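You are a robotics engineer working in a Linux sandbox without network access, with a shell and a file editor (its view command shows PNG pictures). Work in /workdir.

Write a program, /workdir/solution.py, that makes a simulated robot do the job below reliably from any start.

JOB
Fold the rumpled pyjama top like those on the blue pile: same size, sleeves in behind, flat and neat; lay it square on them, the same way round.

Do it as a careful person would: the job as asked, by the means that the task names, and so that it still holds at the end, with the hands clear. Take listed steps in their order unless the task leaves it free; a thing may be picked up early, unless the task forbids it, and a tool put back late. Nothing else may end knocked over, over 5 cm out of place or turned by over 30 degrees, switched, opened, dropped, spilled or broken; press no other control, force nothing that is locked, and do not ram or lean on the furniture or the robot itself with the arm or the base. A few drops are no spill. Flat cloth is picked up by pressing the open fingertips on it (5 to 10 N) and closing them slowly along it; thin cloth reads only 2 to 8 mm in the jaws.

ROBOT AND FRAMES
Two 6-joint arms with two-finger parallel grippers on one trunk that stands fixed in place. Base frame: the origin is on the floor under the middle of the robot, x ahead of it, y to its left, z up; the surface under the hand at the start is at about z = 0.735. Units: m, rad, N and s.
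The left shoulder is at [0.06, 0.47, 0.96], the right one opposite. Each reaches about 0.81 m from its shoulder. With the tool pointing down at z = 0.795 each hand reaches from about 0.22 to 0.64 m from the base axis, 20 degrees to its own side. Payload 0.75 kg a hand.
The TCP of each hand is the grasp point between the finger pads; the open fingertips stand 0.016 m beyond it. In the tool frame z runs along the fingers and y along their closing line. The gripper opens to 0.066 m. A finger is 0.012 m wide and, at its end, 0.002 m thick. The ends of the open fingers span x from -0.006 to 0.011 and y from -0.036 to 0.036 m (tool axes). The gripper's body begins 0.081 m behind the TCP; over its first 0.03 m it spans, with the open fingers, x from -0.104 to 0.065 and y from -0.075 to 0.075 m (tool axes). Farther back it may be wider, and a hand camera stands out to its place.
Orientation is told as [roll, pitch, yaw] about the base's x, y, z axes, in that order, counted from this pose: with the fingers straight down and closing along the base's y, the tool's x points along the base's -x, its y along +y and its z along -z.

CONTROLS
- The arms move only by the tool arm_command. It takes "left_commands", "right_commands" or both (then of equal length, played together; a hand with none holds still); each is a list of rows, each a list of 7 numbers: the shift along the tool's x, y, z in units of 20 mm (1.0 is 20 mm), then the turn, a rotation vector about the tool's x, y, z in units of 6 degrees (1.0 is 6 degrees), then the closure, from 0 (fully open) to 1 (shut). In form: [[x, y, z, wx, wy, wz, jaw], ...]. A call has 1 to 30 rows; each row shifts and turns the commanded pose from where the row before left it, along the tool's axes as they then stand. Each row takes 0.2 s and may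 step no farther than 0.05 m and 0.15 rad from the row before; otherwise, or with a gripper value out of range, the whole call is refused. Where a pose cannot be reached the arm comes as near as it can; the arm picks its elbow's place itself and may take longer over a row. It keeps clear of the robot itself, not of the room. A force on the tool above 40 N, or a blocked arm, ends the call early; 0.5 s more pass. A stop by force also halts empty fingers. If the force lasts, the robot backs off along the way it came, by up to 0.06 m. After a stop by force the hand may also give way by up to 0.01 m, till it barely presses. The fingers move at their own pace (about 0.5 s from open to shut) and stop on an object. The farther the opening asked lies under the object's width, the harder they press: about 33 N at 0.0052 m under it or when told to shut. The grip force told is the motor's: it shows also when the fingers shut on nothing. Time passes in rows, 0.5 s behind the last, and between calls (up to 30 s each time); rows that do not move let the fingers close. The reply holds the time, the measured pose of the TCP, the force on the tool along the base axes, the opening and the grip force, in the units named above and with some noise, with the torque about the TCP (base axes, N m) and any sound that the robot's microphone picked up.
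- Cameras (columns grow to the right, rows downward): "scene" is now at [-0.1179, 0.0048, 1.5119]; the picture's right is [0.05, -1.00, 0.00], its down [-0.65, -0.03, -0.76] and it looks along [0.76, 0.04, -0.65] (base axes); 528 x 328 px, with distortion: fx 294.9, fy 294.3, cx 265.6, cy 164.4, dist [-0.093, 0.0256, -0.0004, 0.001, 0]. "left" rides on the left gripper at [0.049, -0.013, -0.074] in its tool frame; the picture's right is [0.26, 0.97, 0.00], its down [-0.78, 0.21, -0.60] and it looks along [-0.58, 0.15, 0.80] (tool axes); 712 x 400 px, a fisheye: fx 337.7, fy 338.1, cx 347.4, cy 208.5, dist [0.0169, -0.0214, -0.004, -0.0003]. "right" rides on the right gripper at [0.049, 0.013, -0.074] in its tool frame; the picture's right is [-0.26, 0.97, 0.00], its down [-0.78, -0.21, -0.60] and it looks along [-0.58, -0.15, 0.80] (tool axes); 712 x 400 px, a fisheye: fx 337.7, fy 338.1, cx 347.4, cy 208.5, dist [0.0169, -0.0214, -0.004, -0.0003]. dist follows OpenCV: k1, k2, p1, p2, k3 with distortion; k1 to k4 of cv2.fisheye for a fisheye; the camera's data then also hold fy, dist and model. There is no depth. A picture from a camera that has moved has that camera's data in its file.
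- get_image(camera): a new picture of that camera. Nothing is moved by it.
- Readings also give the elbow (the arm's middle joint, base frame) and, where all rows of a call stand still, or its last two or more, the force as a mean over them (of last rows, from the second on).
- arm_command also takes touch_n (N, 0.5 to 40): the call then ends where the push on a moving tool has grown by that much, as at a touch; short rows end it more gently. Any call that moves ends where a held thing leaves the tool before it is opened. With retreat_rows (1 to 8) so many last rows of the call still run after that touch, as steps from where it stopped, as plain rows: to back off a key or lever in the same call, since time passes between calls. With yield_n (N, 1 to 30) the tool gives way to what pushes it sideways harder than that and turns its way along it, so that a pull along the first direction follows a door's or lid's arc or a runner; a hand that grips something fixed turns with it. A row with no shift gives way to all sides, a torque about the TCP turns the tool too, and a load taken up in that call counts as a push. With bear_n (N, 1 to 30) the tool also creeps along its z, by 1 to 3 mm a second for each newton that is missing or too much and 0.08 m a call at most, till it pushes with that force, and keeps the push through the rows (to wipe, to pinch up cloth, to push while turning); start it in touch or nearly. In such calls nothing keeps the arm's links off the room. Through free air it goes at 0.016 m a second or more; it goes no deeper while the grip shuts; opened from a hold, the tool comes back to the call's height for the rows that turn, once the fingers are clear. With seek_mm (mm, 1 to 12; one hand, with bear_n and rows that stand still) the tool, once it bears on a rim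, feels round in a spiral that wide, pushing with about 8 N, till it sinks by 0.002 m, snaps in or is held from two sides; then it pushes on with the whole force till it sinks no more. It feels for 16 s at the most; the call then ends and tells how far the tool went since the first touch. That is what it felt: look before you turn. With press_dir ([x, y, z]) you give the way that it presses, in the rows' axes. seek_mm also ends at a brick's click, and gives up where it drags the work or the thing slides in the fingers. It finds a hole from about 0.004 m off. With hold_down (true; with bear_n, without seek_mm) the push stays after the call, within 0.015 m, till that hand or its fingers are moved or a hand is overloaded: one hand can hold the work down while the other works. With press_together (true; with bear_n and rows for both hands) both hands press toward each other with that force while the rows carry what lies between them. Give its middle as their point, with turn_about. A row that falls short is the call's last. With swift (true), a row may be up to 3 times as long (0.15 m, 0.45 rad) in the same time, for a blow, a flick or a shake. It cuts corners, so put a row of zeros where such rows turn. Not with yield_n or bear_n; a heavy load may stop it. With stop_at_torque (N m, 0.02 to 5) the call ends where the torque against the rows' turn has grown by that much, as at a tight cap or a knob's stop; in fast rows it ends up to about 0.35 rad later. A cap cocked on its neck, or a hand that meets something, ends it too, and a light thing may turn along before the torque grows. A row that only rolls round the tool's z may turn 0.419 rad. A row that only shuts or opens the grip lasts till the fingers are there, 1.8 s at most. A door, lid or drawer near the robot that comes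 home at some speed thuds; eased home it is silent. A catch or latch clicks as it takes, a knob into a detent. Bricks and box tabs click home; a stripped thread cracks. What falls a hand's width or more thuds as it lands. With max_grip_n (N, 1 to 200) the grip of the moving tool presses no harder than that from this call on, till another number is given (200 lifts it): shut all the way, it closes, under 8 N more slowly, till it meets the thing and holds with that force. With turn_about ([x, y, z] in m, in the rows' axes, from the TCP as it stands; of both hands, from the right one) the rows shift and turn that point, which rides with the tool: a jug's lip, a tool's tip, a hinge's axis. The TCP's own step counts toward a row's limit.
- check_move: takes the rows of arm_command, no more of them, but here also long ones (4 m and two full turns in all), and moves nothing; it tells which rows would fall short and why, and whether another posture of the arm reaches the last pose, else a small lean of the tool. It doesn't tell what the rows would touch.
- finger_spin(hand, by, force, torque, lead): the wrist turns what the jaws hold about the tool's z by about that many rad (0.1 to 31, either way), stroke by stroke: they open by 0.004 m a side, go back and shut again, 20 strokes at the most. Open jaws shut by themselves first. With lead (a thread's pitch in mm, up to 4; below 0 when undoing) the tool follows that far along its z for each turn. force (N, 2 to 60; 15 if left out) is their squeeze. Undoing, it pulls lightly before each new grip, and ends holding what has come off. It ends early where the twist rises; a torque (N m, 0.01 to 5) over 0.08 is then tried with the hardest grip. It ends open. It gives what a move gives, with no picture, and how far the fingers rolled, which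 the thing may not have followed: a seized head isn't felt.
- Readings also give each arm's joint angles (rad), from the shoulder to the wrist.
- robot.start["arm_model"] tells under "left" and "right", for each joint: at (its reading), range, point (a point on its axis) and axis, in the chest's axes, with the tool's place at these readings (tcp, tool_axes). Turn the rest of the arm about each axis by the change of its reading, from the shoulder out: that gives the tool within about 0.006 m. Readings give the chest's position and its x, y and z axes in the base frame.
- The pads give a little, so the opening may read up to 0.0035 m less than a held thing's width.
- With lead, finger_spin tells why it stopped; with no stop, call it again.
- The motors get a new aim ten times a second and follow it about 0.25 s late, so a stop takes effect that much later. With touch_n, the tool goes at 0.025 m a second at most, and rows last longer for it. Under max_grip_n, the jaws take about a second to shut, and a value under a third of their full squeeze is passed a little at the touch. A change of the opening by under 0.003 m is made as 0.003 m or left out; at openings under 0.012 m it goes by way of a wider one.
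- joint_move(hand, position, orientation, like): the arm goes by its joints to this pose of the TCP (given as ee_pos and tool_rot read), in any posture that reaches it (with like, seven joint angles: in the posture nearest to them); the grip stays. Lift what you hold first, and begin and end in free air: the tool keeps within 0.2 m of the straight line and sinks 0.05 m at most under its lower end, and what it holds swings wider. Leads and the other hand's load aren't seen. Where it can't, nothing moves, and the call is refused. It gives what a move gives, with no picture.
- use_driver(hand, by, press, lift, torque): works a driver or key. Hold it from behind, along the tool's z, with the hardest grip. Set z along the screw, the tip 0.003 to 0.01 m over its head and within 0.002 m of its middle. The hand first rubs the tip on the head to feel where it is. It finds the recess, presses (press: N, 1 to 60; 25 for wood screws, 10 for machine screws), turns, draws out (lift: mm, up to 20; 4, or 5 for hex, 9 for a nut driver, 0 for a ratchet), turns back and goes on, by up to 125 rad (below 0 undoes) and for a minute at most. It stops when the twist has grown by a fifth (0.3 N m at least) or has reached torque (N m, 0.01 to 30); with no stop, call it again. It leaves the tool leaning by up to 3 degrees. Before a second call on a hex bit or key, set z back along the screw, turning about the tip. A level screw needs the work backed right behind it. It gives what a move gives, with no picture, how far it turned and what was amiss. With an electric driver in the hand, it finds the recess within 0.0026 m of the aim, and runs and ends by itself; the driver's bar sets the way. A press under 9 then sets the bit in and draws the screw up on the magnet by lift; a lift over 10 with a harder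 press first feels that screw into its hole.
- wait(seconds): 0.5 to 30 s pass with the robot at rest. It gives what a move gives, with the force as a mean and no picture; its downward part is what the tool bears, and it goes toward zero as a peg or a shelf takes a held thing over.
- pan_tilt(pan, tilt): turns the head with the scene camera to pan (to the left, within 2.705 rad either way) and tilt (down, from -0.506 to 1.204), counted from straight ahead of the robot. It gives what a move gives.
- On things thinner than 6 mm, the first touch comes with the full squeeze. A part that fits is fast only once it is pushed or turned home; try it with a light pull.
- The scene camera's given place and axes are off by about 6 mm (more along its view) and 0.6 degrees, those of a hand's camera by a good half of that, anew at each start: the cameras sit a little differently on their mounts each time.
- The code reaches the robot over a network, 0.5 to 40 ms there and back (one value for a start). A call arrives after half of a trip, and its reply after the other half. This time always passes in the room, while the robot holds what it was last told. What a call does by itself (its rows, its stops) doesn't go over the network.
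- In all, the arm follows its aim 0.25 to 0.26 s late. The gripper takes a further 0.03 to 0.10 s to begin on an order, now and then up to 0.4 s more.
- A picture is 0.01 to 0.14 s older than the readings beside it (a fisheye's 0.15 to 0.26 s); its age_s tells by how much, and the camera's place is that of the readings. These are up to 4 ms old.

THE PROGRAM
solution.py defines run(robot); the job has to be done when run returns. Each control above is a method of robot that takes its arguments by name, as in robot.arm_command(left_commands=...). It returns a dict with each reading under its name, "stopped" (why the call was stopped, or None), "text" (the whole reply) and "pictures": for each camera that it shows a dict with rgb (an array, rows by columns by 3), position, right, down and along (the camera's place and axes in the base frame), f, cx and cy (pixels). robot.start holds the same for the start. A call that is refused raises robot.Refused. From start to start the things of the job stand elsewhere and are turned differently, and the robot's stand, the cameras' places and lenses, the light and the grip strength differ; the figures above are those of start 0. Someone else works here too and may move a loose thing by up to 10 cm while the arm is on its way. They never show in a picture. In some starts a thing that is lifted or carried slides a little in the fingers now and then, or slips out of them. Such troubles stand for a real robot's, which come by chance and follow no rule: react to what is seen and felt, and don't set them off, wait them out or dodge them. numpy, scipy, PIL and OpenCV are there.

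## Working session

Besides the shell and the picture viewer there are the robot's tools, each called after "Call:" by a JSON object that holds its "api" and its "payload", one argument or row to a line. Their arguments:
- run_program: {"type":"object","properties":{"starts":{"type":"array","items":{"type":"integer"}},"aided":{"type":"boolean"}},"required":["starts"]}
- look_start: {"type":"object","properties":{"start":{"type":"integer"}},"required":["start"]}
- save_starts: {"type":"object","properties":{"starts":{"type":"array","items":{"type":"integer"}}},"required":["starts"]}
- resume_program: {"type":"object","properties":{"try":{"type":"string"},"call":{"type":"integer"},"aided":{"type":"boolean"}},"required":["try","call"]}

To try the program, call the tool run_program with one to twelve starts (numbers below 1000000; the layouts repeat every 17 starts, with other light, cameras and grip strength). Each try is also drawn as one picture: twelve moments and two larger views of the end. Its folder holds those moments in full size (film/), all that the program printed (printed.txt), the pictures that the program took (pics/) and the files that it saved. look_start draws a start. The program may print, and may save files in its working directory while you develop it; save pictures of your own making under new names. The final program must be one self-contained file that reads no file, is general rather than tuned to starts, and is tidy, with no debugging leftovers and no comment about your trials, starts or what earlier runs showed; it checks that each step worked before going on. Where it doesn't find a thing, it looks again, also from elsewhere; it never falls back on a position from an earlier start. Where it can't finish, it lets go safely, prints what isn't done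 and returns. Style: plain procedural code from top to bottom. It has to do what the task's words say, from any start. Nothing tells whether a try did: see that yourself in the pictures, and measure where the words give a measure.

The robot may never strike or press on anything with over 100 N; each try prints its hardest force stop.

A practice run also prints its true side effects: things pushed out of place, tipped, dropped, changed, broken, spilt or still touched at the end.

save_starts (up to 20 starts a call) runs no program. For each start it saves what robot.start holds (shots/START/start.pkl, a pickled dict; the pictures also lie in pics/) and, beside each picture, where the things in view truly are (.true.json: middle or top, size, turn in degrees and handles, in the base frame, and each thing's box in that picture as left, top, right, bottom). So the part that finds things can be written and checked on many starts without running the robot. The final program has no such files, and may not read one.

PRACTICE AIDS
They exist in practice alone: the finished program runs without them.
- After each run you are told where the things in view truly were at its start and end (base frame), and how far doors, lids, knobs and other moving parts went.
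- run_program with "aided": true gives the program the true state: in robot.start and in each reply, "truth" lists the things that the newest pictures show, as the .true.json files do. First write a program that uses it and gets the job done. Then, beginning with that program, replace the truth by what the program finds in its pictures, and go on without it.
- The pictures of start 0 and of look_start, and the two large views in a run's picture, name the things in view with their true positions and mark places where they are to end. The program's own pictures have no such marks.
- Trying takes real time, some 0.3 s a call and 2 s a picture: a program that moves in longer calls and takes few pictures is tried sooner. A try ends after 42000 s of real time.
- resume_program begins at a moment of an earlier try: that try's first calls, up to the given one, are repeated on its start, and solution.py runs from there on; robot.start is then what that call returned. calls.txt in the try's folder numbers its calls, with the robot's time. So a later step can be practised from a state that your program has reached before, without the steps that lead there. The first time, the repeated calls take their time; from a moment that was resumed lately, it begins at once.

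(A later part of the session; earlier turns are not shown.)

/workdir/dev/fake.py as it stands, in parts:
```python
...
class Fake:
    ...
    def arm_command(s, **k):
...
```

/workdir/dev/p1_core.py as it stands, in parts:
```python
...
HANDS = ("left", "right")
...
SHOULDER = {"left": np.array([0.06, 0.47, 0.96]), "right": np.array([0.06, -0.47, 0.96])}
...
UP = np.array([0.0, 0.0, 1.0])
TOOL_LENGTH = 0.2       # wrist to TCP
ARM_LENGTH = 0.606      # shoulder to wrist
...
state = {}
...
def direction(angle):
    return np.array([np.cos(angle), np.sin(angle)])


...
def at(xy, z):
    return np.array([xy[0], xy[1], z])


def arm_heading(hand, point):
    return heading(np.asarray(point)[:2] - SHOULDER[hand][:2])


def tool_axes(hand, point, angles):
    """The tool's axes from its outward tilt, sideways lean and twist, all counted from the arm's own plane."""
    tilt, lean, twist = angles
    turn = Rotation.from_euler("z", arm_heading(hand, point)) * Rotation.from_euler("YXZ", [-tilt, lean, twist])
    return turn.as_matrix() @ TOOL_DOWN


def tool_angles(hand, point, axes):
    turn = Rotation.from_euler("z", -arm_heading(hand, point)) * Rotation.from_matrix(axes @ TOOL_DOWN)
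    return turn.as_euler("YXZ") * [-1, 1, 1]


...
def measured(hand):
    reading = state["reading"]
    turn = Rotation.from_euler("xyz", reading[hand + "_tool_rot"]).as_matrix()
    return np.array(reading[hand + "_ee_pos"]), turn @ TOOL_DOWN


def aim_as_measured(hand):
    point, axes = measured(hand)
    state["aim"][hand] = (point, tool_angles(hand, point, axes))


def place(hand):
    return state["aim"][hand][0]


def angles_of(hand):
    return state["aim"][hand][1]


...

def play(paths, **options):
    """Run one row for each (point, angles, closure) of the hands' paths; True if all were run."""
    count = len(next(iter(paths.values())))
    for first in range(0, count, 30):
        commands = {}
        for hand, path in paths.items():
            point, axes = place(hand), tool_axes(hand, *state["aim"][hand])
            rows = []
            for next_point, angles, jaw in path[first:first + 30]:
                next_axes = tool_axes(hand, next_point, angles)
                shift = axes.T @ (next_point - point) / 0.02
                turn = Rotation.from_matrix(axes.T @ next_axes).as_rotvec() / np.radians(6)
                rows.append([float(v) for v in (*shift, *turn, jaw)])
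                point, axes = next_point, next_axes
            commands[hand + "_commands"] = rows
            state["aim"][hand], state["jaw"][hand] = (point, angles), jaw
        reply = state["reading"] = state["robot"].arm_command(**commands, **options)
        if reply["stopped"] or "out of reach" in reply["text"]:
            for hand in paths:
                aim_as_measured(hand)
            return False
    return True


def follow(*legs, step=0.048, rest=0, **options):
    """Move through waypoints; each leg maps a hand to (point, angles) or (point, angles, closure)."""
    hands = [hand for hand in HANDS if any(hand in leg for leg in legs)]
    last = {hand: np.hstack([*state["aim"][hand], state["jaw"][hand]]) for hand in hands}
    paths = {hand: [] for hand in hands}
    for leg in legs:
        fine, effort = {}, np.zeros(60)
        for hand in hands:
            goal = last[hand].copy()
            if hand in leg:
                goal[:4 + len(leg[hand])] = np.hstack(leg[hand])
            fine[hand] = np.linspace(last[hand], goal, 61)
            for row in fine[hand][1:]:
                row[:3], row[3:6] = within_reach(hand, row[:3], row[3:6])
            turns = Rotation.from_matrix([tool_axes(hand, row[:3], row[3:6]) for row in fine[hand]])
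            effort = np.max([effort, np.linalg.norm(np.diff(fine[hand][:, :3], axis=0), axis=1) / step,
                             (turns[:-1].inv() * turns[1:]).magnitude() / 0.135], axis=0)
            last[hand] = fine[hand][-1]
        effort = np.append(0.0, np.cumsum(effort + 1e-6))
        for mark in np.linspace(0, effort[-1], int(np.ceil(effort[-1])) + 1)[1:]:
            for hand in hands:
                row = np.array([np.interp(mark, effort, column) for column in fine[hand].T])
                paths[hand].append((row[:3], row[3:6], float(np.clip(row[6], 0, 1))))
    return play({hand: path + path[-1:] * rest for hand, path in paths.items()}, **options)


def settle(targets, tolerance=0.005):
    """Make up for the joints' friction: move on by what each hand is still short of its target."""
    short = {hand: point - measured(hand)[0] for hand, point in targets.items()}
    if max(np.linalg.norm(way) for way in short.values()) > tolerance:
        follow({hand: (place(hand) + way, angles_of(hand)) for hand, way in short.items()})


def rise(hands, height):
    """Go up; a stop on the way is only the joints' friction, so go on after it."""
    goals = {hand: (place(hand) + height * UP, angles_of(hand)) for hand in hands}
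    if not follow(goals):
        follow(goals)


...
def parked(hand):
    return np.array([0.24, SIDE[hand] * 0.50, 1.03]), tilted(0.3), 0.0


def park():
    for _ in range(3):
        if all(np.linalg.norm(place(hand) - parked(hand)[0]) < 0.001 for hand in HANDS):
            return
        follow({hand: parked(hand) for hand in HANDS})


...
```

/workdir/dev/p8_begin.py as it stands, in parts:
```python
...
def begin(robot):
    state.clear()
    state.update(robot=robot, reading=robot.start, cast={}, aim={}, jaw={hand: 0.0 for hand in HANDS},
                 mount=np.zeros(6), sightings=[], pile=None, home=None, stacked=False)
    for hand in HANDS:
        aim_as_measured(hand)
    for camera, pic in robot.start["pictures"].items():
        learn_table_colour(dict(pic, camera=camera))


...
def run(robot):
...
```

View /workdir/pics/a.png

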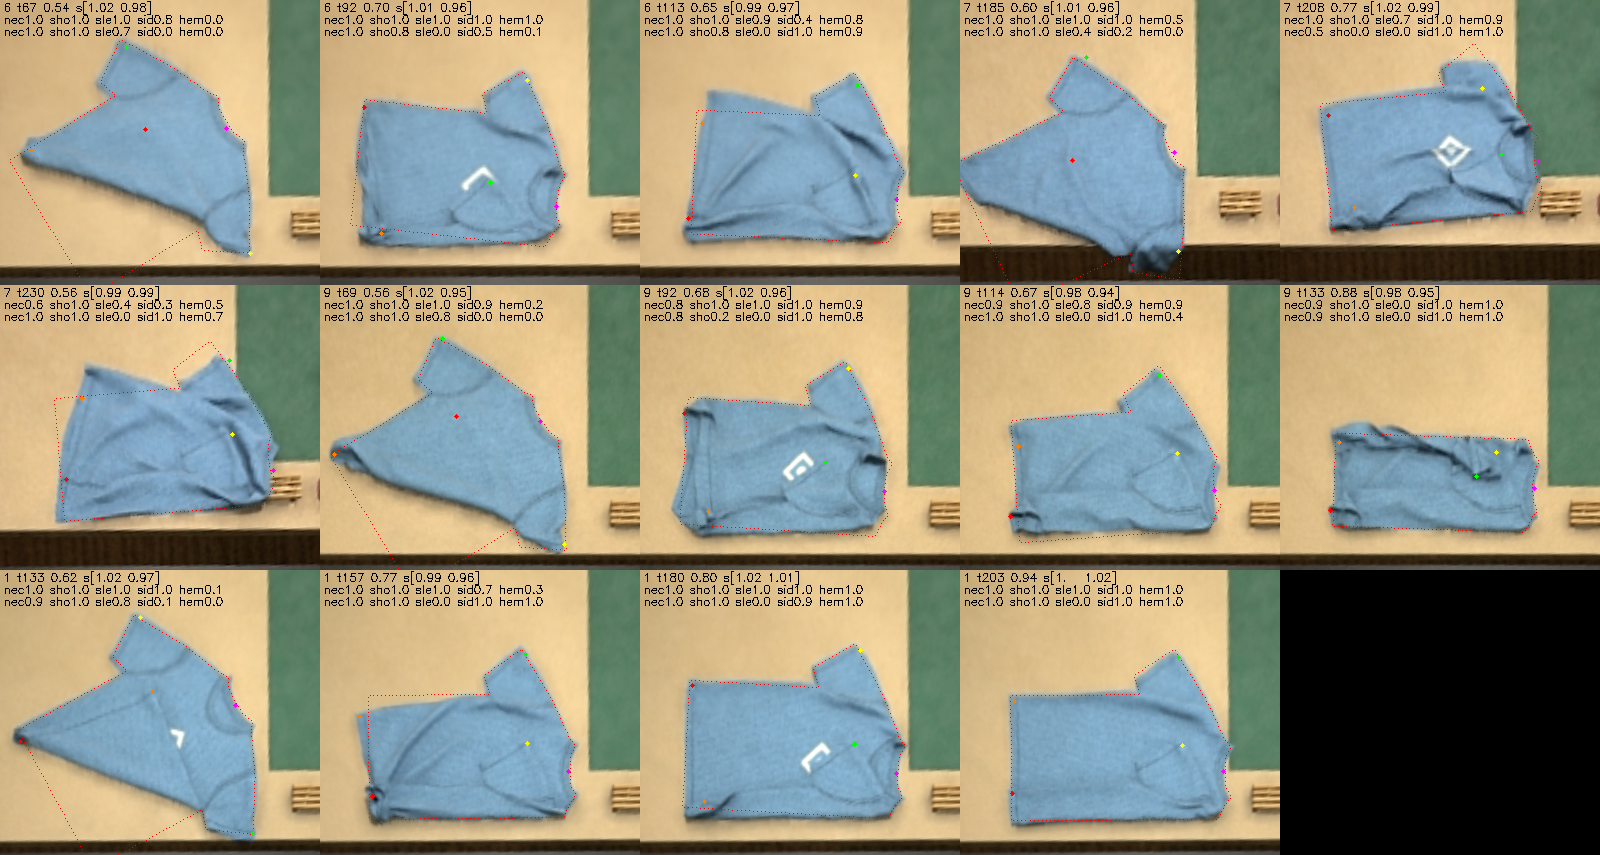

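```bash
cd /workdir/dev; cat pw.py; K=turn python3 pw.py 28 30
```

```text
# pw.py RUN... : jaw widths (mm) at and after every pinch, with the hand's pose (env K = kind filter)
exec(open('/workdir/dev/tst.py').read())
CAM={'left':np.array([[0.26,0.97,0],[-0.78,0.21,-0.6],[-0.58,0.15,0.8]]),'right':np.array([[-0.26,0.97,0],[-0.78,-0.21,-0.6],[-0.58,-0.15,0.8]])}
for r in sys.argv[1:]:
  for run in sorted(glob.glob(f'/workdir/runs/{int(r):03d}_start*')):
    L=open(run+'/log.txt').read().split('\n'); last={}; ang=0; var=''
    for i,l in enumerate(L):
        m=re.search(r"pic \['(\d+_(left|right))'\]",l)
        if m: last[m.group(2)]=m.group(1)
        m=re.search(r" fit \S+ \[.*?\] (-?\d+)",l)
        if m: ang=int(m.group(1))
        m=re.search(r" variant (.*)",l)
        if m: var=m.group(1)
        if '< pinch' in l:
            kind=next((re.search(r'< (\w+)',x).group(1) for x in L[i+1:] if re.search(r'< (turn_over|fold_side|fold_hem_over|lay_on_pile)',x)),'?')
            if os.environ.get('K','') not in kind or 'False' in l[-7:]: continue
            W=[]
            for x in [x for x in L[i-1:i+14] if re.search(r'#\d+ \d+ ',x)]:
                w=re.findall(r' w(-?[\d.]+)',x)
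                if len(w)<2 or float(w[0])>15: break
                W.append(w)
            if not W: continue
            s=f"{run[-11:].split('/')[-1].replace('_start','/'):7}{float(l.split()[0]):4.0f} {kind[:9]:9} {var}"
            for k,h in enumerate(HANDS):
                p=load(f'{run}/pics/{last[h]}.png'); R=Rotation.from_matrix(camera_axes(p).T@CAM[h]).as_matrix(); P=[float(v) for v in re.search(h[0]+r'\[([^\]]*)\] e',L[i-1]).group(1).split()]
                rad=arm_heading(h,P); d=lambda a: int(np.degrees(wrap(2*a)/2))
                s+=f" | r{np.linalg.norm(P[:2]-SHOULDER[h][:2]):.2f} cl-rad{d(heading(R[:,1])-rad):4} miss{d(heading(R[:,1])-np.radians(ang+90)):4} pitch{int(np.degrees(np.arccos(-R[2,2]))):3} w {W[0][k]} {W[-1][k]}"
            print(s)
028/0   140 turn_over  | r0.46 cl-rad -49 miss  65 pitch  0 w 6.1 4.2 | r0.54 cl-rad -13 miss   0 pitch  0 w 4.2 3.8
028/0   165 turn_over  | r0.55 cl-rad  31 miss   0 pitch  0 w 4.5 4.2 | r0.48 cl-rad -40 miss   0 pitch  0 w 4.2 3.8
028/13   85 turn_over  | r0.46 cl-rad -32 miss  76 pitch  0 w 6.1 4.6 | r0.54 cl-rad  -5 miss   0 pitch  0 w 4.6 2.9
028/13  109 turn_over  | r0.58 cl-rad  30 miss   0 pitch  0 w 3.9 3.7 | r0.47 cl-rad -37 miss   0 pitch  0 w 3.9 3.6
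028/13  131 turn_over  | r0.55 cl-rad  36 miss   0 pitch  0 w 3.7 3.6 | r0.47 cl-rad -32 miss   0 pitch  0 w 3.4 2.9
028/2    72 turn_over  | r0.45 cl-rad -48 miss  62 pitch  0 w 6.3 4.8 | r0.58 cl-rad -11 miss   0 pitch 17 w 3.6 3.6
028/2    95 turn_over  | r0.56 cl-rad -75 miss  73 pitch  0 w 4.8 4.2 | r0.52 cl-rad -39 miss   0 pitch  0 w 4.5 3.9
028/4    63 turn_over  | r0.48 cl-rad -52 miss  66 pitch  0 w 5.8 2.8 | r0.63 cl-rad -41 miss -34 pitch 21 w 3.2 2.8
028/4    88 turn_over  | r0.56 cl-rad  33 miss   0 pitch  0 w 2.6 2.2 | r0.54 cl-rad -31 miss   0 pitch  0 w 3.2 3.0
028/5    74 turn_over  | r0.52 cl-rad -48 miss  57 pitch  0 w 4.8 3.1 | r0.52 cl-rad   0 miss   0 pitch  0 w 4.0 3.7
028/5    98 turn_over  | r0.59 cl-rad  35 miss   0 pitch  3 w 4.2 4.0 | r0.47 cl-rad -34 miss   0 pitch  0 w 4.6 2.9
030/1   141 turn_over  | r0.48 cl-rad -35 miss  80 pitch  0 w 5.3 3.1 | r0.63 cl-rad -39 miss -35 pitch 26 w 3.1 2.5
030/1   165 turn_over  | r0.52 cl-rad -86 miss  54 pitch  1 w 3.1 3.1 | r0.49 cl-rad -32 miss   0 pitch  0 w 7.0 2.8
030/1   188 turn_over  | r0.54 cl-rad  33 miss   0 pitch  1 w 3.9 3.4 | r0.49 cl-rad -35 miss   0 pitch  0 w 4.5 4.5
030/6    76 turn_over  | r0.51 cl-rad -42 miss  71 pitch  0 w 7.6 5.9 | r0.65 cl-rad -55 miss -51 pitch 26 w 2.7 2.3
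030/6   100 turn_over  | r0.56 cl-rad  28 miss   0 pitch  0 w 5.0 2.9 | r0.51 cl-rad -41 miss   0 pitch  1 w 3.2 3.2
030/7   194 turn_over  | r0.44 cl-rad -71 miss  50 pitch  0 w 3.8 3.2 | r0.63 cl-rad -46 miss -35 pitch 31 w 2.0 2.0
030/7   217 turn_over  | r0.55 cl-rad  40 miss   0 pitch  0 w 3.2 2.7 | r0.56 cl-rad -24 miss   0 pitch  0 w 4.0 3.6
030/9    77 turn_over  | r0.47 cl-rad -36 miss  76 pitch  0 w 6.2 4.0 | r0.64 cl-rad -39 miss -35 pitch 35 w 2.0 2.0
030/9   100 turn_over  | r0.53 cl-rad  33 miss   0 pitch  0 w 3.6 2.4 | r0.49 cl-rad -38 miss   0 pitch  0 w 3.6 3.6
```

```bash
cd /workdir/dev; cat two.py; grep -n "pic \[" /workdir/runs/030_start1/log.txt | awk '{print $2,$4,$6}' | tail -32 | tr '\n' ' '; ls /workdir/runs/030_start1 /workdir/runs/030_start1/film
```

```text
# two.py RUN:START:n,n,n RUN:START:n,n ... : like look.py over several runs
exec(open('/workdir/dev/tst.py').read())
Z = int(os.environ.get('Z', 400)); C = eval(os.environ.get('C', '(0.42,-0.03)')); half = int(os.environ.get('H', 105)); ims = []
for arg in sys.argv[1:]:
    r, s, ns = arg.split(':'); run = f'/workdir/runs/{int(r):03d}_start{s}'
    for n in ns.split(','):
        f = glob.glob(f'{run}/pics/{int(n):03d}_*.png')[0] if n != 'L' else sorted(glob.glob(f'{run}/pics/*scene.png'), key=lambda x: int(os.path.basename(x).split('_')[0]))[-1]
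        k = os.path.basename(f)[:-4]
        p = load(f); im = np.clip(p['rgb'] * min(2.2, 205 / np.percentile(p['rgb'], 85)), 0, 255).astype(np.uint8)
        if 'scene' in k:
            hv = int(half * 0.62); c = project(p, np.array([*C, 0.76])); x0, y0 = int(np.clip(c[0] - half, 0, 528 - 2 * half)), int(np.clip(c[1] - hv, 0, 328 - 2 * hv))
            sc = Z / (2 * half); im = cv2.resize(im[y0:y0 + 2 * hv, x0:x0 + 2 * half], None, fx=sc, fy=sc, interpolation=cv2.INTER_CUBIC)
        else: im = cv2.resize(np.ascontiguousarray(im[::-1, ::-1][:, 33:679]), (Z, int(Z * 0.62)), interpolation=cv2.INTER_AREA)
        cv2.putText(im, f'{r}/{s} {k}', (3, 14), 0, 0.45, (255, 0, 0)); ims.append(im)
sheet(ims, int(os.environ.get('COLS', 4)))
184.8 #129 ['150_right'] 184.8 #130 ['151_left'] 191.7 #134 ['156_scene'] 203.1 #139 ['162_scene'] 207.7 #141 ['164_right'] 207.7 #142 ['165_left'] 216.7 #147 ['171_scene'] 216.7 #148 ['172_left'] 216.7 #149 ['173_right'] 222.7 #153 ['177_scene'] 227.8 #155 ['179_left'] 227.8 #156 ['180_right'] 235.6 #160 ['185_scene'] 238.9 #163 ['188_scene'] 238.9 #164 ['189_left'] 238.9 #165 ['190_right'] 245.4 #169 ['194_scene'] 249.7 #171 ['196_scene'] 258.6 #175 ['200_scene'] 261.7 #177 ['202_scene'] 270.8 #181 ['206_scene'] 275.3 #183 ['208_left'] 275.3 #184 ['209_right'] 279.8 #187 ['212_scene'] 279.8 #188 ['213_left'] 279.8 #189 ['214_right'] 285.4 #192 ['217_scene'] 289.9 #195 ['220_scene'] 296.1 #199 ['224_scene'] 296.1 #200 ['225_scene'] 299.5 #202 ['227_scene'] 308.1 #206 ['231_scene'] /workdir/runs/030_start1:
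calls.txt
film
film.png
log.txt
pics
printed.txt
solution.py
state.pkl

/workdir/runs/030_start1/film:
00_0s.png
01_28s.png
02_55s.png
03_94s.png
04_121s.png
05_157s.png
06_192s.png
07_236s.png
08_259s.png
09_285s.png
10_296s.png
11_308s.png
```

```bash
cd /workdir/dev; H=80 python3 two.py 30:1:162,171,172,173,177,185,188,189,190,194,206,212,213,214,217,220,224,231
```

```text
(1240, 1600, 3)
```

View /workdir/pics/a.png

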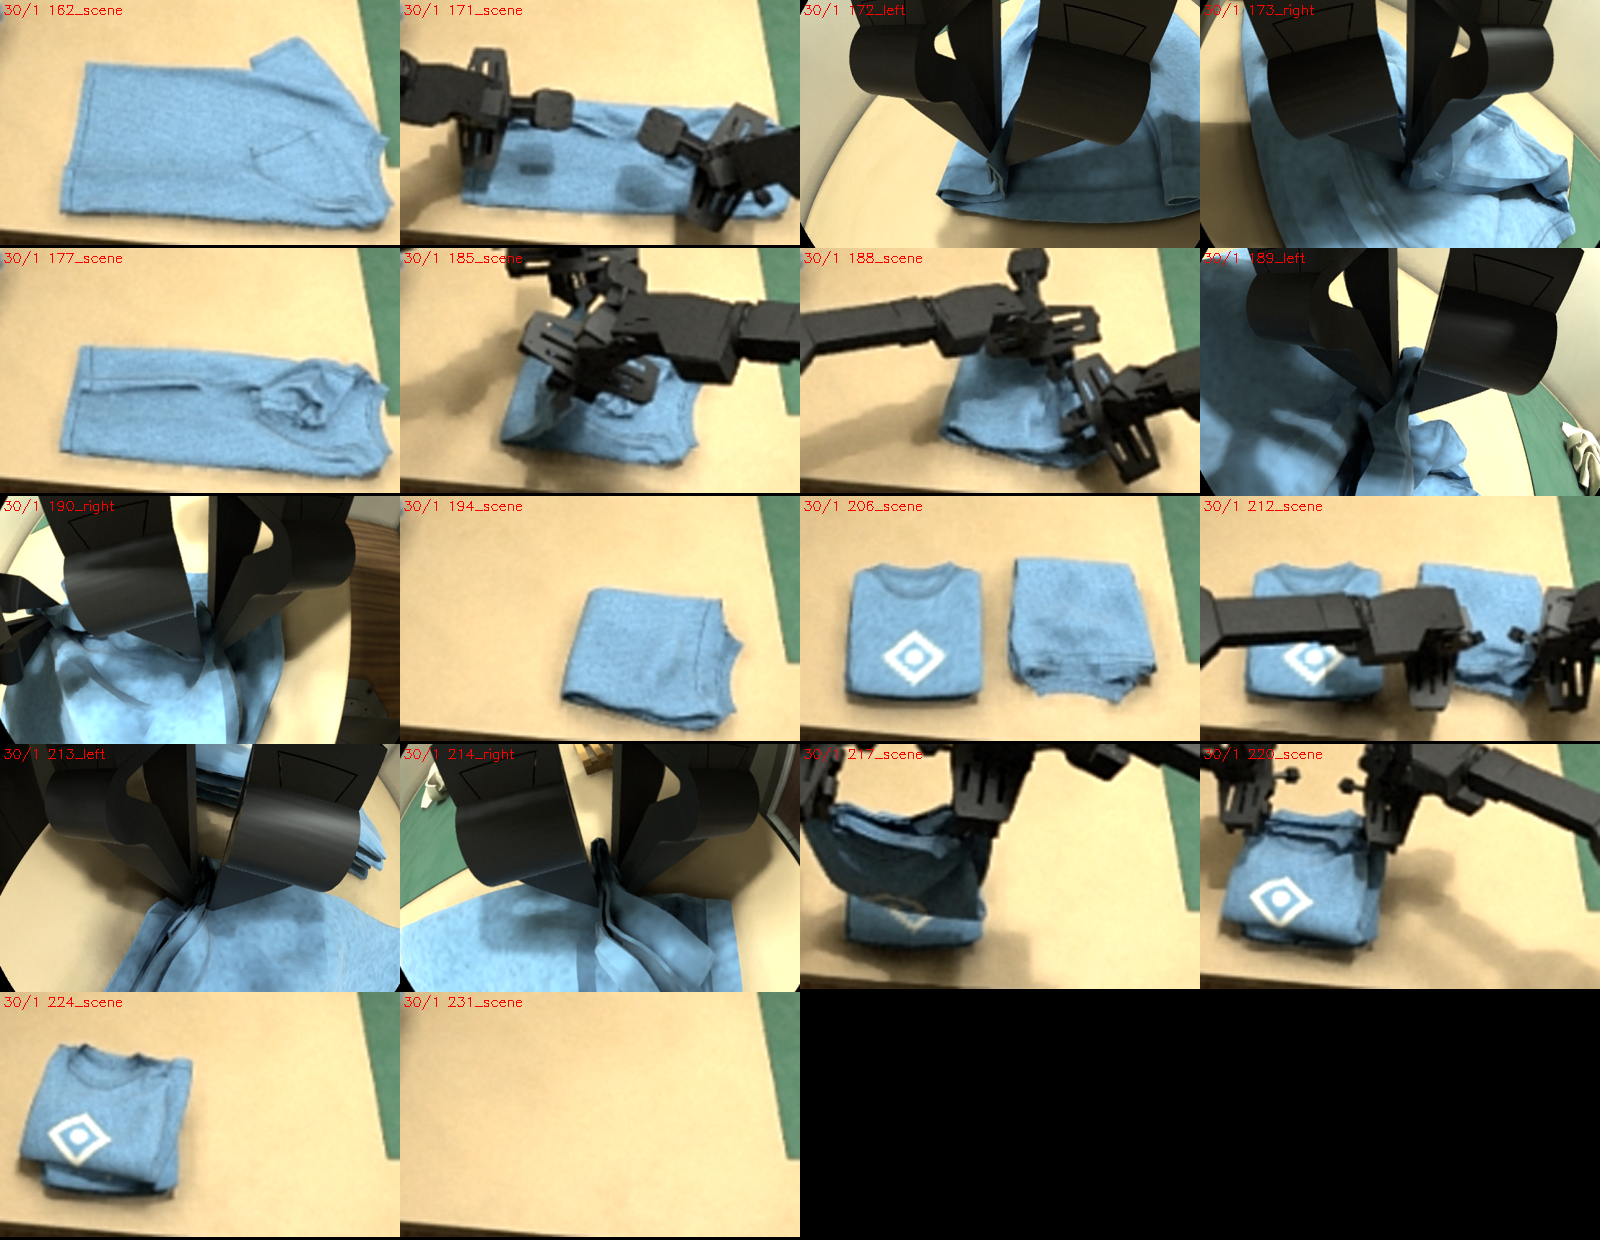

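View /workdir/runs/030_start1/film.png

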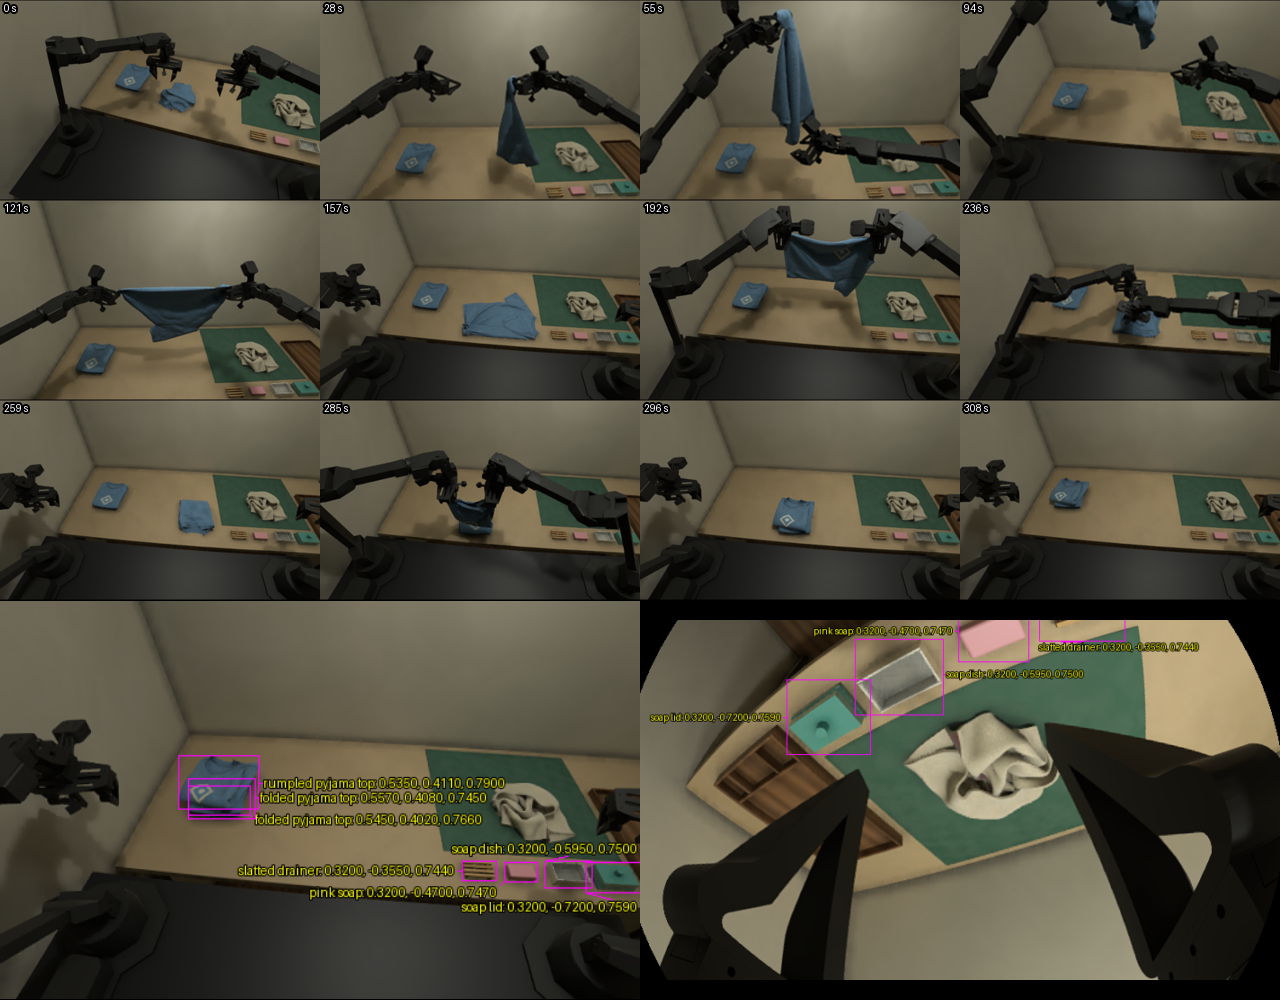

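```bash
cd /workdir/dev; awk '$1>=222 && $1<=297' /workdir/runs/030_start1/log.txt | grep -v "^.* pile {" | sed -E 's/ pile \(.*//; s/  +/ /g' | cut -c1-250
```

```text
 222.7 4243 #152 14 l[0.235 0.501 1.017] e[ -5. 1. -13.] F[ 3. -2. -8.] w64.1 q4=0.0 r[ 0.241 -0.493 1.018] e[ 1. 7. -12.] F[ 3. 1. -7.] w65.8 q4=0.0
 222.7 4244 #153 pic ['177_scene'] [[0.347, 0.154, 0.743], [0.398, 0.137, 0.75], [0.358, -0.169, 0.76], [0.43, -0.184, 0.744]] [0.376, -0.266, 0.737] 0.51
 222.7 4244 fit 0.96 [ 0.369 -0.265] -90 [0.981 1.011] hem-1:1.0 hem1:0.9 nec-1:1.0 nec1:1.0 sho-1:1.0 sho1:1.0 sid-1:1.0 sid1:1.0 lane [-0.276 0.301] mount [ 0.007 0.007 -0.003 -0.002 0.002 -0.001]
 222.7 4244 widths [0.18 0.178 0.184 0.182 0.176]
 227.8 4248 #154 19 l[0.437 0.145 0.798] e[ 1. -2. 2.] F[ 3. -3. 6.] w51.2 q4=0.1 r[0.293 0.149 0.796] e[4. 8. 1.] F[-1. -1. 4.] w51.5 q4=-0.3
 227.8 4248 #155 pic ['179_left'] [[0.347, 0.154, 0.743], [0.398, 0.137, 0.75], [0.358, -0.169, 0.76], [0.43, -0.184, 0.744]] [0.376, -0.266, 0.737] 0.51
 227.8 4249 < find_again (<pic>, {pic:<pic>, mask:<(380, 581)>, print:<(380, 581)>, hidden:<(380, 581)>, z:0.738}, [0.434 0.145]) -> [ 0.003 -0.001]
 227.8 4249 #156 pic ['180_right'] [[0.347, 0.154, 0.743], [0.398, 0.137, 0.75], [0.358, -0.169, 0.76], [0.43, -0.184, 0.744]] [0.376, -0.266, 0.737] 0.51
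 227.8 4249 < find_again (<pic>, {pic:<pic>, mask:<(380, 581)>, print:<(380, 581)>, hidden:<(380, 581)>, z:0.738}, [0.293 0.145]) -> [0.011 0.001]
 229.0 4251 #157 2 l[0.438 0.144 0.768] e[-0. -3. 3.] F[ 4. -3. 4.] w51.2 q4=0.1 r[0.299 0.143 0.768] e[3. 8. 2.] F[1. 4. 4.] w51.5 q4=-0.3
 232.2 4305 #158 11 l[0.437 0.143 0.755] e[-2. -4. -8.] F[ 2. -1. 13.] w6.7 q4=0.1 r[0.306 0.148 0.759] e[10. 13. -5.] F[ -5. -19. 12.] w3.9 q4=-0.3
 232.2 4305 < pinch ({left:{spot:[0.434 0.141], yaw:-0.003, lean:[-0. -0.1], out:[0.003 1. ], dip:0.100, cost:0.000, inner:[0.434 0.12 ], offset:[ 0.003 -0.001]}, righ -> True
 235.6 4369 #159 14 l[0.433 0.017 0.888] e[-5. 6. -2.] F[-9. 14. -1.] w6.2 q4=0.0 r[0.32 0.027 0.865] e[ -3. 11. -25.] F[ 3. 17. -3.] w3.6 q4=-0.1
 235.6 4370 #160 pic ['185_scene'] [[0.355, 0.04, 0.848], [0.396, 0.022, 0.885], [0.365, -0.048, 0.757], [0.438, -0.07, 0.744]] [0.378, -0.149, 0.737] 0.29
 235.6 4371 < find_again (<pic>, {pic:<pic>, mask:<(380, 581)>, print:<(380, 581)>, hidden:<(380, 581)>, z:0.738}, [ 0.369 -0.245], [0. 0.1], 70) -> [0.005 0.119]
 235.6 4371 drawn [0.005 0.119] {'left': array([ 0.454, -0.098]), 'right': array([ 0.322, -0.106])}
 238.1 4424 #161 9 l[ 0.445 -0.094 0.772] e[-6. 4. -1.] F[-12. 17. 6.] w6.2 q4=-0.0 r[ 0.327 -0.107 0.772] e[ 6. 14. -2.] F[1. 2. 5.] w3.6 q4=-0.0
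 238.9 4445 #162 1 l[ 0.449 -0.101 0.772] e[-9. 2. -2.] F[-16. 22. 5.] w6.2 q4=-0.0 r[ 0.319 -0.122 0.762] e[ 5. 13. -13.] F[ 7. 10. -4.] w3.9 q4=-0.0
 238.9 4446 #163 pic ['188_scene'] [[0.334, -0.133, 0.739], [0.407, -0.103, 0.77], [0.367, -0.073, 0.758], [0.438, -0.093, 0.74]] [0.372, -0.165, 0.737] 0.26 pile
 238.9 4448 #164 pic ['189_left'] [[0.334, -0.133, 0.739], [0.407, -0.103, 0.77], [0.367, -0.073, 0.758], [0.438, -0.093, 0.74]] [0.372, -0.165, 0.737] 0.26
 238.9 4450 #165 pic ['190_right'] [[0.334, -0.133, 0.739], [0.407, -0.103, 0.77], [0.367, -0.073, 0.758], [0.438, -0.093, 0.74]] [0.372, -0.165, 0.737] 0.26
 240.6 4487 #166 5 l[ 0.451 -0.139 0.771] e[-7. 3. -3.] F[-10. 16. 5.] w16.2 q4=-0.0 r[ 0.3 -0.16 0.759] e[ 5. 10. -16.] F[ 7. 9. -7.] w15.7 q4=-0.0
 241.8 4507 #167 3 l[ 0.448 -0.136 0.836] e[ -9. 7. -38.] F[-1. 1. -7.] w16.2 q4=-0.0 r[ 0.298 -0.165 0.854] e[ 3. 5. -21.] F[ 0. -1. -8.] w15.7 q4=-0.0
 241.8 4507 < fold_hem_over ({pic:<pic>, mask:<(380, 581)>, print:<(380, 581)>, hidden:<(380, 581)>, z:0.738}, {nape:[ 0.369 -0.265], angle:-1.574, scale:[0.981 1.011], score:0.9 -> True
 245.4 4523 #168 15 l[0.231 0.499 1.018] e[ -9. -1. -12.] F[ 2. -2. -7.] w66.1 q4=0.0 r[ 0.242 -0.49 1.013] e[ 2. 10. -17.] F[ 3. 2. -7.] w63.8 q4=0.0
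 245.4 4524 #169 pic ['194_scene'] [[0.315, -0.176, 0.742], [0.404, -0.184, 0.754], [0.351, -0.102, 0.758], [0.424, -0.126, 0.742]] [0.357, -0.198, 0.737] 0.27
 245.4 4524 < find_packet (<(380, 581)>, -1.574) -> {centre:[ 0.375 -0.093], angle:-1.696, size:[0.215 0.205], fill:0.962}
 249.7 4531 #170 16 r[ 0.38 -0.079 0.77 ] e[ 5. 12. -3.] F[-3. -4. 4.] w63.8 q4=-0.0
 249.7 4531 #171 pic ['196_scene'] [[0.315, -0.176, 0.742], [0.404, -0.184, 0.754], [0.35, -0.1, 0.755], [0.424, -0.126, 0.742]] [0.357, -0.198, 0.737] 0.27
 249.7 4532 bare 0 1350
 254.9 4629 #172 23 r[ 0.451 -0.126 0.761] e[ 6. 24. -12.] F[-9. -2. 18.] w65.2 q4=0.0
 256.1 4650 #173 3 r[ 0.448 -0.14 0.83 ] e[ -3. -13. -41.] F[-1. 0. -7.] w66.1 q4=0.0
 256.1 4650 < slide (right, {centre:[ 0.375 -0.093], angle:-1.696, size:[0.215 0.205], fill:0.962}, 0.745, {centre:[ 0.43 -0.14], angle:3.192}) -> True
 258.6 4654 #174 10 l[0.231 0.5 1.018] e[ -9. -0. -12.] F[ 3. -1. -8.] w66.1 q4=0.0 r[ 0.243 -0.499 1.022] e[ 3. 1. -8.] F[ 6. -1. 1.] w66.1 q4=-0.0
 258.6 4655 #175 pic ['200_scene'] [[0.338, -0.085, 0.741], [0.342, -0.175, 0.752], [0.417, -0.109, 0.759], [0.401, -0.186, 0.742]] [0.321, -0.13, 0.737] 0.27
 258.6 4655 < find_packet (<(380, 581)>, 3.192) -> {centre:[ 0.429 -0.13 ], angle:3.157, size:[0.231 0.191], fill:0.959}
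 261.7 4657 #176 10 l[0.518 0.406 0.805] e[-4. -0. 0.] F[4. 1. 4.] w66.1 q4=0.0
 261.7 4657 #177 pic ['202_scene'] [[0.338, -0.085, 0.741], [0.342, -0.175, 0.752], [0.417, -0.109, 0.759], [0.401, -0.186, 0.742]] [0.321, -0.13, 0.737] 0.27
 261.7 4657 bare 0 1282
 267.1 4666 #178 24 l[0.388 0.093 0.787] e[ 7. 4. -18.] F[-4. 12. 13.] w65.5 q4=-0.0
 268.3 4669 #179 3 l[0.376 0.092 0.86 ] e[-12. -1. -37.] F[-2. 2. -7.] w66.1 q4=-0.0
 268.3 4669 < slide (left, {score:1.343, centre:[0.52 0.408], angle:-0.113}, 0.777, {centre:[0.385 0.105], angle:0.000}) -> True
 270.8 4671 #180 10 l[0.238 0.49 1.024] e[ -2. -10. -6.] F[ 5. -0. -1.] w66.1 q4=-0.0 r[ 0.242 -0.501 1.022] e[ 2. -1. -8.] F[7. 1. 2.] w66.1 q4=-0.0
 270.8 4671 #181 pic ['206_scene'] [[0.338, -0.085, 0.741], [0.342, -0.175, 0.752], [0.417, -0.109, 0.759], [0.401, -0.186, 0.742]] [0.321, -0.13, 0.737] 0.27 pile
 270.8 4671 < find_packet (<(380, 581)>, 3.157) -> {centre:[ 0.429 -0.13 ], angle:3.139, size:[0.231 0.192], fill:0.959}
 275.3 4674 #182 17 l[ 0.323 -0.059 0.781] e[-12. -4. -14.] F[ 1. -3. 4.] w63.0 q4=-0.2 r[ 0.349 -0.212 0.785] e[ 2. -8. -11.] F[3. 1. 6.] w63.0 q4=-0.4
 275.3 4675 #183 pic ['208_left'] [[0.338, -0.085, 0.741], [0.342, -0.175, 0.752], [0.417, -0.109, 0.759], [0.401, -0.186, 0.742]] [0.321, -0.13, 0.737] 0.27
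 275.3 4675 < find_again (<pic>, {pic:<pic>, mask:<(380, 581)>, print:<(380, 581)>, hidden:<(380, 581)>, z:0.743}, [ 0.339 -0.058]) -> [0.007 0.01 ]
 275.3 4676 #184 pic ['209_right'] [[0.338, -0.085, 0.741], [0.342, -0.175, 0.752], [0.417, -0.109, 0.759], [0.401, -0.186, 0.742]] [0.321, -0.13, 0.737] 0.27
 275.3 4676 < find_again (<pic>, {pic:<pic>, mask:<(380, 581)>, print:<(380, 581)>, hidden:<(380, 581)>, z:0.743}, [ 0.351 -0.202]) -> [ 0.004 -0.009]
 276.6 4685 #185 2 l[ 0.34 -0.046 0.768] e[-14. -5. -19.] F[ 3. -9. 3.] w63.0 q4=-0.2 r[ 0.35 -0.213 0.772] e[ 1. -7. -11.] F[1. 3. 5.] w63.0 q4=-0.4
 279.8 4739 #186 13 l[ 0.349 -0.05 0.758] e[ -6. -8. -21.] F[ 1. -5. 12.] w7.3 q4=-0.3 r[ 0.356 -0.212 0.755] e[ 6. -6. -20.] F[-4. -5. 17.] w7.0 q4=-0.4
 279.8 4739 < pinch ({left:{spot:[ 0.353 -0.052], yaw:1.568, lean:[ 0.26 -0.001], out:[-1. 0.002], dip:0.260, cost:0.000, inner:[ 0.37 -0.058], offset:[0.007 0.01 ] -> True
 279.8 4740 #187 pic ['212_scene'] [[0.339, -0.086, 0.759], [0.34, -0.177, 0.755], [0.403, -0.111, 0.759], [0.387, -0.185, 0.741]] [0.322, -0.127, 0.747] 0.24
 279.8 4742 #188 pic ['213_left'] [[0.339, -0.086, 0.759], [0.34, -0.177, 0.755], [0.403, -0.111, 0.759], [0.387, -0.184, 0.741]] [0.322, -0.127, 0.746] 0.24
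 279.8 4744 #189 pic ['214_right'] [[0.339, -0.086, 0.759], [0.34, -0.177, 0.755], [0.403, -0.111, 0.759], [0.387, -0.184, 0.741]] [0.322, -0.127, 0.746] 0.24
 282.4 4788 #190 9 l[ 0.421 -0.057 0.98 ] e[ -4. -12. -36.] F[ 12. -22. 2.] w5.3 q4=-0.2 r[ 0.444 -0.217 1.001] e[ 8. -4. -17.] F[-5. -3. -6.] w5.3 q4=-0.2
 285.4 4832 #191 12 l[0.287 0.172 1.015] e[ 0. -12. -5.] F[ 8. -11. 2.] w5.0 q4=0.0 r[0.287 0.005 1.014] e[15. -4. -7.] F[-10. -21. -8.] w5.3 q4=0.0
 285.4 4833 #192 pic ['217_scene'] [[0.284, 0.136, 1.018], [0.274, 0.044, 1.013], [0.294, 0.121, 0.933], [0.284, 0.039, 0.944]] [0.259, 0.098, 1.005] 0.1
 288.6 4895 #193 13 l[0.427 0.177 0.812] e[-12. -7. -1.] F[-11. 7. 5.] w5.3 q4=0.0 r[ 0.427 -0.001 0.804] e[ 4. -9. -8.] F[-14. -17. 4.] w5.3 q4=0.0
 289.9 4924 #194 1 l[0.44 0.182 0.811] e[-11. -9. -2.] F[-13. 8. 3.] w5.3 q4=0.0 r[0.427 0.007 0.81 ] e[ 8. -10. -11.] F[-17. -21. 1.] w3.4 q4=0.0
 289.9 4925 #195 pic ['220_scene'] [[0.436, 0.149, 0.816], [0.42, 0.046, 0.822], [0.373, 0.125, 0.789], [0.375, 0.051, 0.794]] [0.419, 0.106, 0.813] 0.22
 291.6 4956 #196 5 l[0.481 0.185 0.808] e[-10. -6. -5.] F[-15. 9. 1.] w16.2 q4=0.0 r[0.465 0.006 0.808] e[ 5. -11. -13.] F[-17. -19. 2.] w15.4 q4=0.0
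 292.7 4974 #197 3 l[0.484 0.184 0.887] e[ -7. -6. -26.] F[-2. 1. -7.] w16.2 q4=0.0 r[0.468 0.007 0.879] e[ 8. -9. -42.] F[ 6. 8. -4.] w15.4 q4=0.0
 292.7 4974 < lay_on_pile ({pic:<pic>, mask:<(380, 581)>, print:<(380, 581)>, hidden:<(380, 581)>, z:0.743}, {centre:[ 0.429 -0.13 ], angle:3.139, size:[0.231 0.192], fill:0.95 -> True
 296.1 4981 #198 14 l[0.245 0.488 1.039] e[ 5. -12. 9.] F[7. 0. 4.] w66.1 q4=-0.0 r[ 0.247 -0.498 1.036] e[7. 2. 6.] F[6. 0. 1.] w66.1 q4=-0.0
 296.1 4981 #199 pic ['224_scene'] [[0.494, 0.14, 0.797], [0.486, 0.047, 0.788], [0.386, 0.129, 0.788], [0.394, 0.054, 0.796]] [0.484, 0.105, 0.783] 0.27 pile
 296.1 4982 square None [0.329 0.092] 0.0
 296.1 4982 #200 pic ['225_scene'] [[0.494, 0.14, 0.797], [0.486, 0.047, 0.788], [0.386, 0.129, 0.788], [0.394, 0.054, 0.796]] [0.484, 0.105, 0.783] 0.27 pile
```

```bash
cd /workdir/dev; mkdir -p old/v7; cp p*.py old/v7/; python3 - <<'EOF'
s=open('p1_core.py').read()
a=s.index("def aim_as_measured"); b=s.index("def place(hand)")
s=s[:a]+'''def aim_as_measured(hand):
    point, axes = measured(hand)
    state["aim"][hand] = (point, tool_angles(hand, point, axes))


'''+s[b:]
a=s.index("def play(paths"); b=s.index("def follow(")
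s=s[:a]+'''def arm_angles(hand, point, angles):
    """How steeply the upper arm rises, and how much more steeply the forearm does."""
    wrist = point - TOOL_LENGTH * tool_axes(hand, point, angles)[:, 2] - SHOULDER[hand]
    half_bend = np.arccos(min(np.linalg.norm(wrist) / ARM_LENGTH, 1.0))
    return np.array([np.arctan2(wrist[2], np.hypot(wrist[0], wrist[1])) + half_bend, -2 * half_bend])


def with_lead(hand, point, angles):
    """The pose to command for this one: the shoulder and the elbow sag, and lag by their friction the way they turn."""
    axes, (upper, bend), ways = tool_axes(hand, point, angles), arm_angles(hand, point, angles), state["ways"][hand]
    ahead = at(direction(arm_heading(hand, point - TOOL_LENGTH * axes[:, 2])), 0.0)
    out = ARM_LENGTH / 2 * (np.cos(upper) + np.cos(upper + bend))
    elbow = SHOULDER[hand] + ARM_LENGTH / 2 * (np.cos(upper) * ahead + np.sin(upper) * UP)
    for joint, lead in ((elbow, 0.007 + 0.01 * ways[1]), (SHOULDER[hand], 0.058 * out - 0.007 + (0.012 + 0.022 * out) * ways[0])):
        turn = Rotation.from_rotvec(lead * np.cross(ahead, UP)).as_matrix()
        point, axes = joint + turn @ (point - joint), turn @ axes
    return point, axes


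def rows_for(paths, pressing):
    """The rows that take the hands through their paths; a step that the lead makes too long is split."""
    rows = {hand: [] for hand in paths}
    for waypoints in zip(*paths.values()):
        steps = {}
        for hand, (point, angles, jaw) in zip(paths, waypoints):
            start, axes = with_lead(hand, *state["aim"][hand])
            if not pressing:
                turning = arm_angles(hand, point, angles) - arm_angles(hand, *state["aim"][hand])
                state["ways"][hand] = np.clip(state["ways"][hand] + turning / 0.003, -1, 1)
            state["aim"][hand], state["jaw"][hand] = (point, angles), jaw
            end, end_axes = with_lead(hand, point, angles)
            steps[hand] = axes.T @ (end - start), Rotation.from_matrix(axes.T @ end_axes).as_rotvec()
        parts = 1 + int(max(max(np.linalg.norm(shift) / 0.0499, np.linalg.norm(turn) / 0.149) for shift, turn in steps.values()))
        for hand, (shift, turn) in steps.items():
            for part in range(parts):
                row = np.hstack([Rotation.from_rotvec(-turn * part / parts).apply(shift) / 0.02, turn / np.radians(6)]) / parts
                rows[hand].append(row.tolist() + [float(state["jaw"][hand])])
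    return rows


def play(paths, **options):
    """Run through the (point, angles, closure) of the hands' paths, a row for each; True if all were run."""
    rows = rows_for(paths, "bear_n" in options)
    for first in range(0, max(map(len, rows.values())), 30):
        commands = {hand + "_commands": rows[hand][first:first + 30] for hand in paths}
        reply = state["reading"] = state["robot"].arm_command(**commands, **options)
        if reply["stopped"] or "out of reach" in reply["text"]:
            for hand in paths:
                aim_as_measured(hand)
                state["ways"][hand] = np.full(2, -0.8)      # no lead: the commanded pose is now the measured one
            return False
    if "bear_n" in options:
        for hand in paths:
            state["aim"][hand] = (at(place(hand), measured(hand)[0][2]), angles_of(hand))
    return True


'''+s[b:]
a=s.index("def settle("); b=s.index("def rise(")
s=s[:a]+'''def take_bearings(hands):
    """Count the next moves from where the hands have really come to rest."""
    for hand in hands:
        state["aim"][hand] = (measured(hand)[0], angles_of(hand))


def settle(hands):
    """Move on by what the hands still lack of their aims."""
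    goals = {hand: state["aim"][hand] for hand in hands}
    take_bearings(hands)
    if max(np.linalg.norm(place(hand) - goals[hand][0]) for hand in hands) > 0.004:
        follow(goals)


'''+s[b:]
s=s.replace('''        if all(np.linalg.norm(place(hand) - parked(hand)[0]) < 0.001 for hand in HANDS):
            return
        follow({hand: parked(hand) for hand in HANDS})
''','''        if all(np.linalg.norm(place(hand) - parked(hand)[0]) < 0.04 for hand in HANDS):
            return
        follow({hand: parked(hand) for hand in HANDS}, rest=1)
        for hand in HANDS:
            aim_as_measured(hand)
''')
s=s.replace("def follow(*legs, step=0.048,","def follow(*legs, step=0.047,")
open('p1_core.py','w').write(s)
s=open('p8_begin.py').read()
s=s.replace('''jaw={hand: 0.0 for hand in HANDS},
                 mount''','''jaw={hand: 0.0 for hand in HANDS},
                 ways={hand: np.zeros(2) for hand in HANDS}, mount''')
open('p8_begin.py','w').write(s)
s=open('xr.py').read()
s=s.replace("aim={}, jaw=","aim={}, ways={h: np.zeros(2) for h in HANDS}, jaw=")
open('xr.py','w').write(s)
EOF
cat sim3.py
```

```text
exec(open('/workdir/dev/tst.py').read()); exec(open('/workdir/dev/fake.py').read())
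V = dict(hem=0.038, sleeve=0.032, depth=0.04, open=0.056)
def note_view(*a): pass
def note(*a):
    if VERB: print('   ', *a)
def find_again(pic, view, spot, expected=(0.0, 0.0), span=35): return np.array(expected)
def add_sighting(*a): pass
def poly(fit, folded):
    im = np.zeros(MAP_XY.shape[:2], np.uint8)
    cv2.fillPoly(im, [cellxy(on_top(fit, [(s * a, b) for s in (1, -1) for (a, b), _ in half_shape(s, folded)[::s]]))], 1); return im > 0
def mk(nape, angle, hem=1, folded=()):
    fit = dict(nape=np.array(nape), angle=np.radians(angle), scale=np.ones(2), shows={('hem', 1): hem, ('hem', -1): hem})
    return dict(mask=poly(fit, folded), pic={}, z=0.738), fit
def still_there(*a): return True
_pg = plan_grip
def plan_grip(*a, **k):
    g = _pg(*a, **k)
    if VERB: print('   grip', a[0], a[1], None if g is None else (round(np.degrees(g['yaw'])), g['lean'], round(np.degrees(heading(g['out'])))), 'closing', round(np.degrees(a[2])))
    return g
VERB = len(sys.argv) > 1
for edge, y in ((0.25, -0.25), (0.30, -0.24)):
    R = Fake(); begin(R); state.update(edge=edge, lane=(-0.3, 0.25)); park(); R.trace = []
    print('==', edge, y)
    view, fit = mk((edge + 0.04 + 0.095, y), -90, folded=(-1,))
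    r = fold_side(view, fit, 1); park(); R.report(f'side {r}')
    view, fit = mk((edge + 0.04 + 0.095, y), -90, folded=(-1, 1))
    r = fold_hem_over(view, fit); park(); R.report(f'hem {r}')
    c = np.array([edge + 0.165, -0.14])
    slide('right', dict(centre=np.array([edge + 0.125, -0.04]), angle=-np.pi/2), 0.745, dict(centre=c, angle=np.pi)); park(); R.report('slide')
    A, B = dict(centre=np.array([0.59, 0.27]), angle=0.5), dict(centre=np.array([edge + 0.135, 0.105]), angle=0.0)
    slide('left', A, PILE_TOP, B); park(); R.report('fetch'); slide('left', B, PILE_TOP+.013, A); park(); R.report('return')
    state['pile'] = dict(centre=np.array([edge + 0.145, 0.115]), angle=0.0)
    a, b = box_coordinates(c, np.pi)
    view['mask'] = (np.abs(a) < 0.1145) & (np.abs(b) < 0.0945)
    r = lay_on_pile(view, dict(centre=c, angle=np.pi, size=PILE_SIZE)); park(); R.report(f'lay {r}')
    view, fit = mk((edge + 0.04 + 0.095, y), -90, folded=(-1,))
    r = turn_over(view, fit, 1); park(); R.report(f'turn {r}')
    follow({'left': hang_pose('left', 1.4), 'right': ready_pose('right', 1.12)}); follow(abreast(0.5, -0.04, 1.22, 0.495, 1.2)); lay_diagonally(0.48); park(); R.report('diag')
    follow({'left': (*hang_pose('left', 1.5), 1.0)}); put_down(); park(); R.report('put')
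    take_off_pile(); park(); R.report('off')
```

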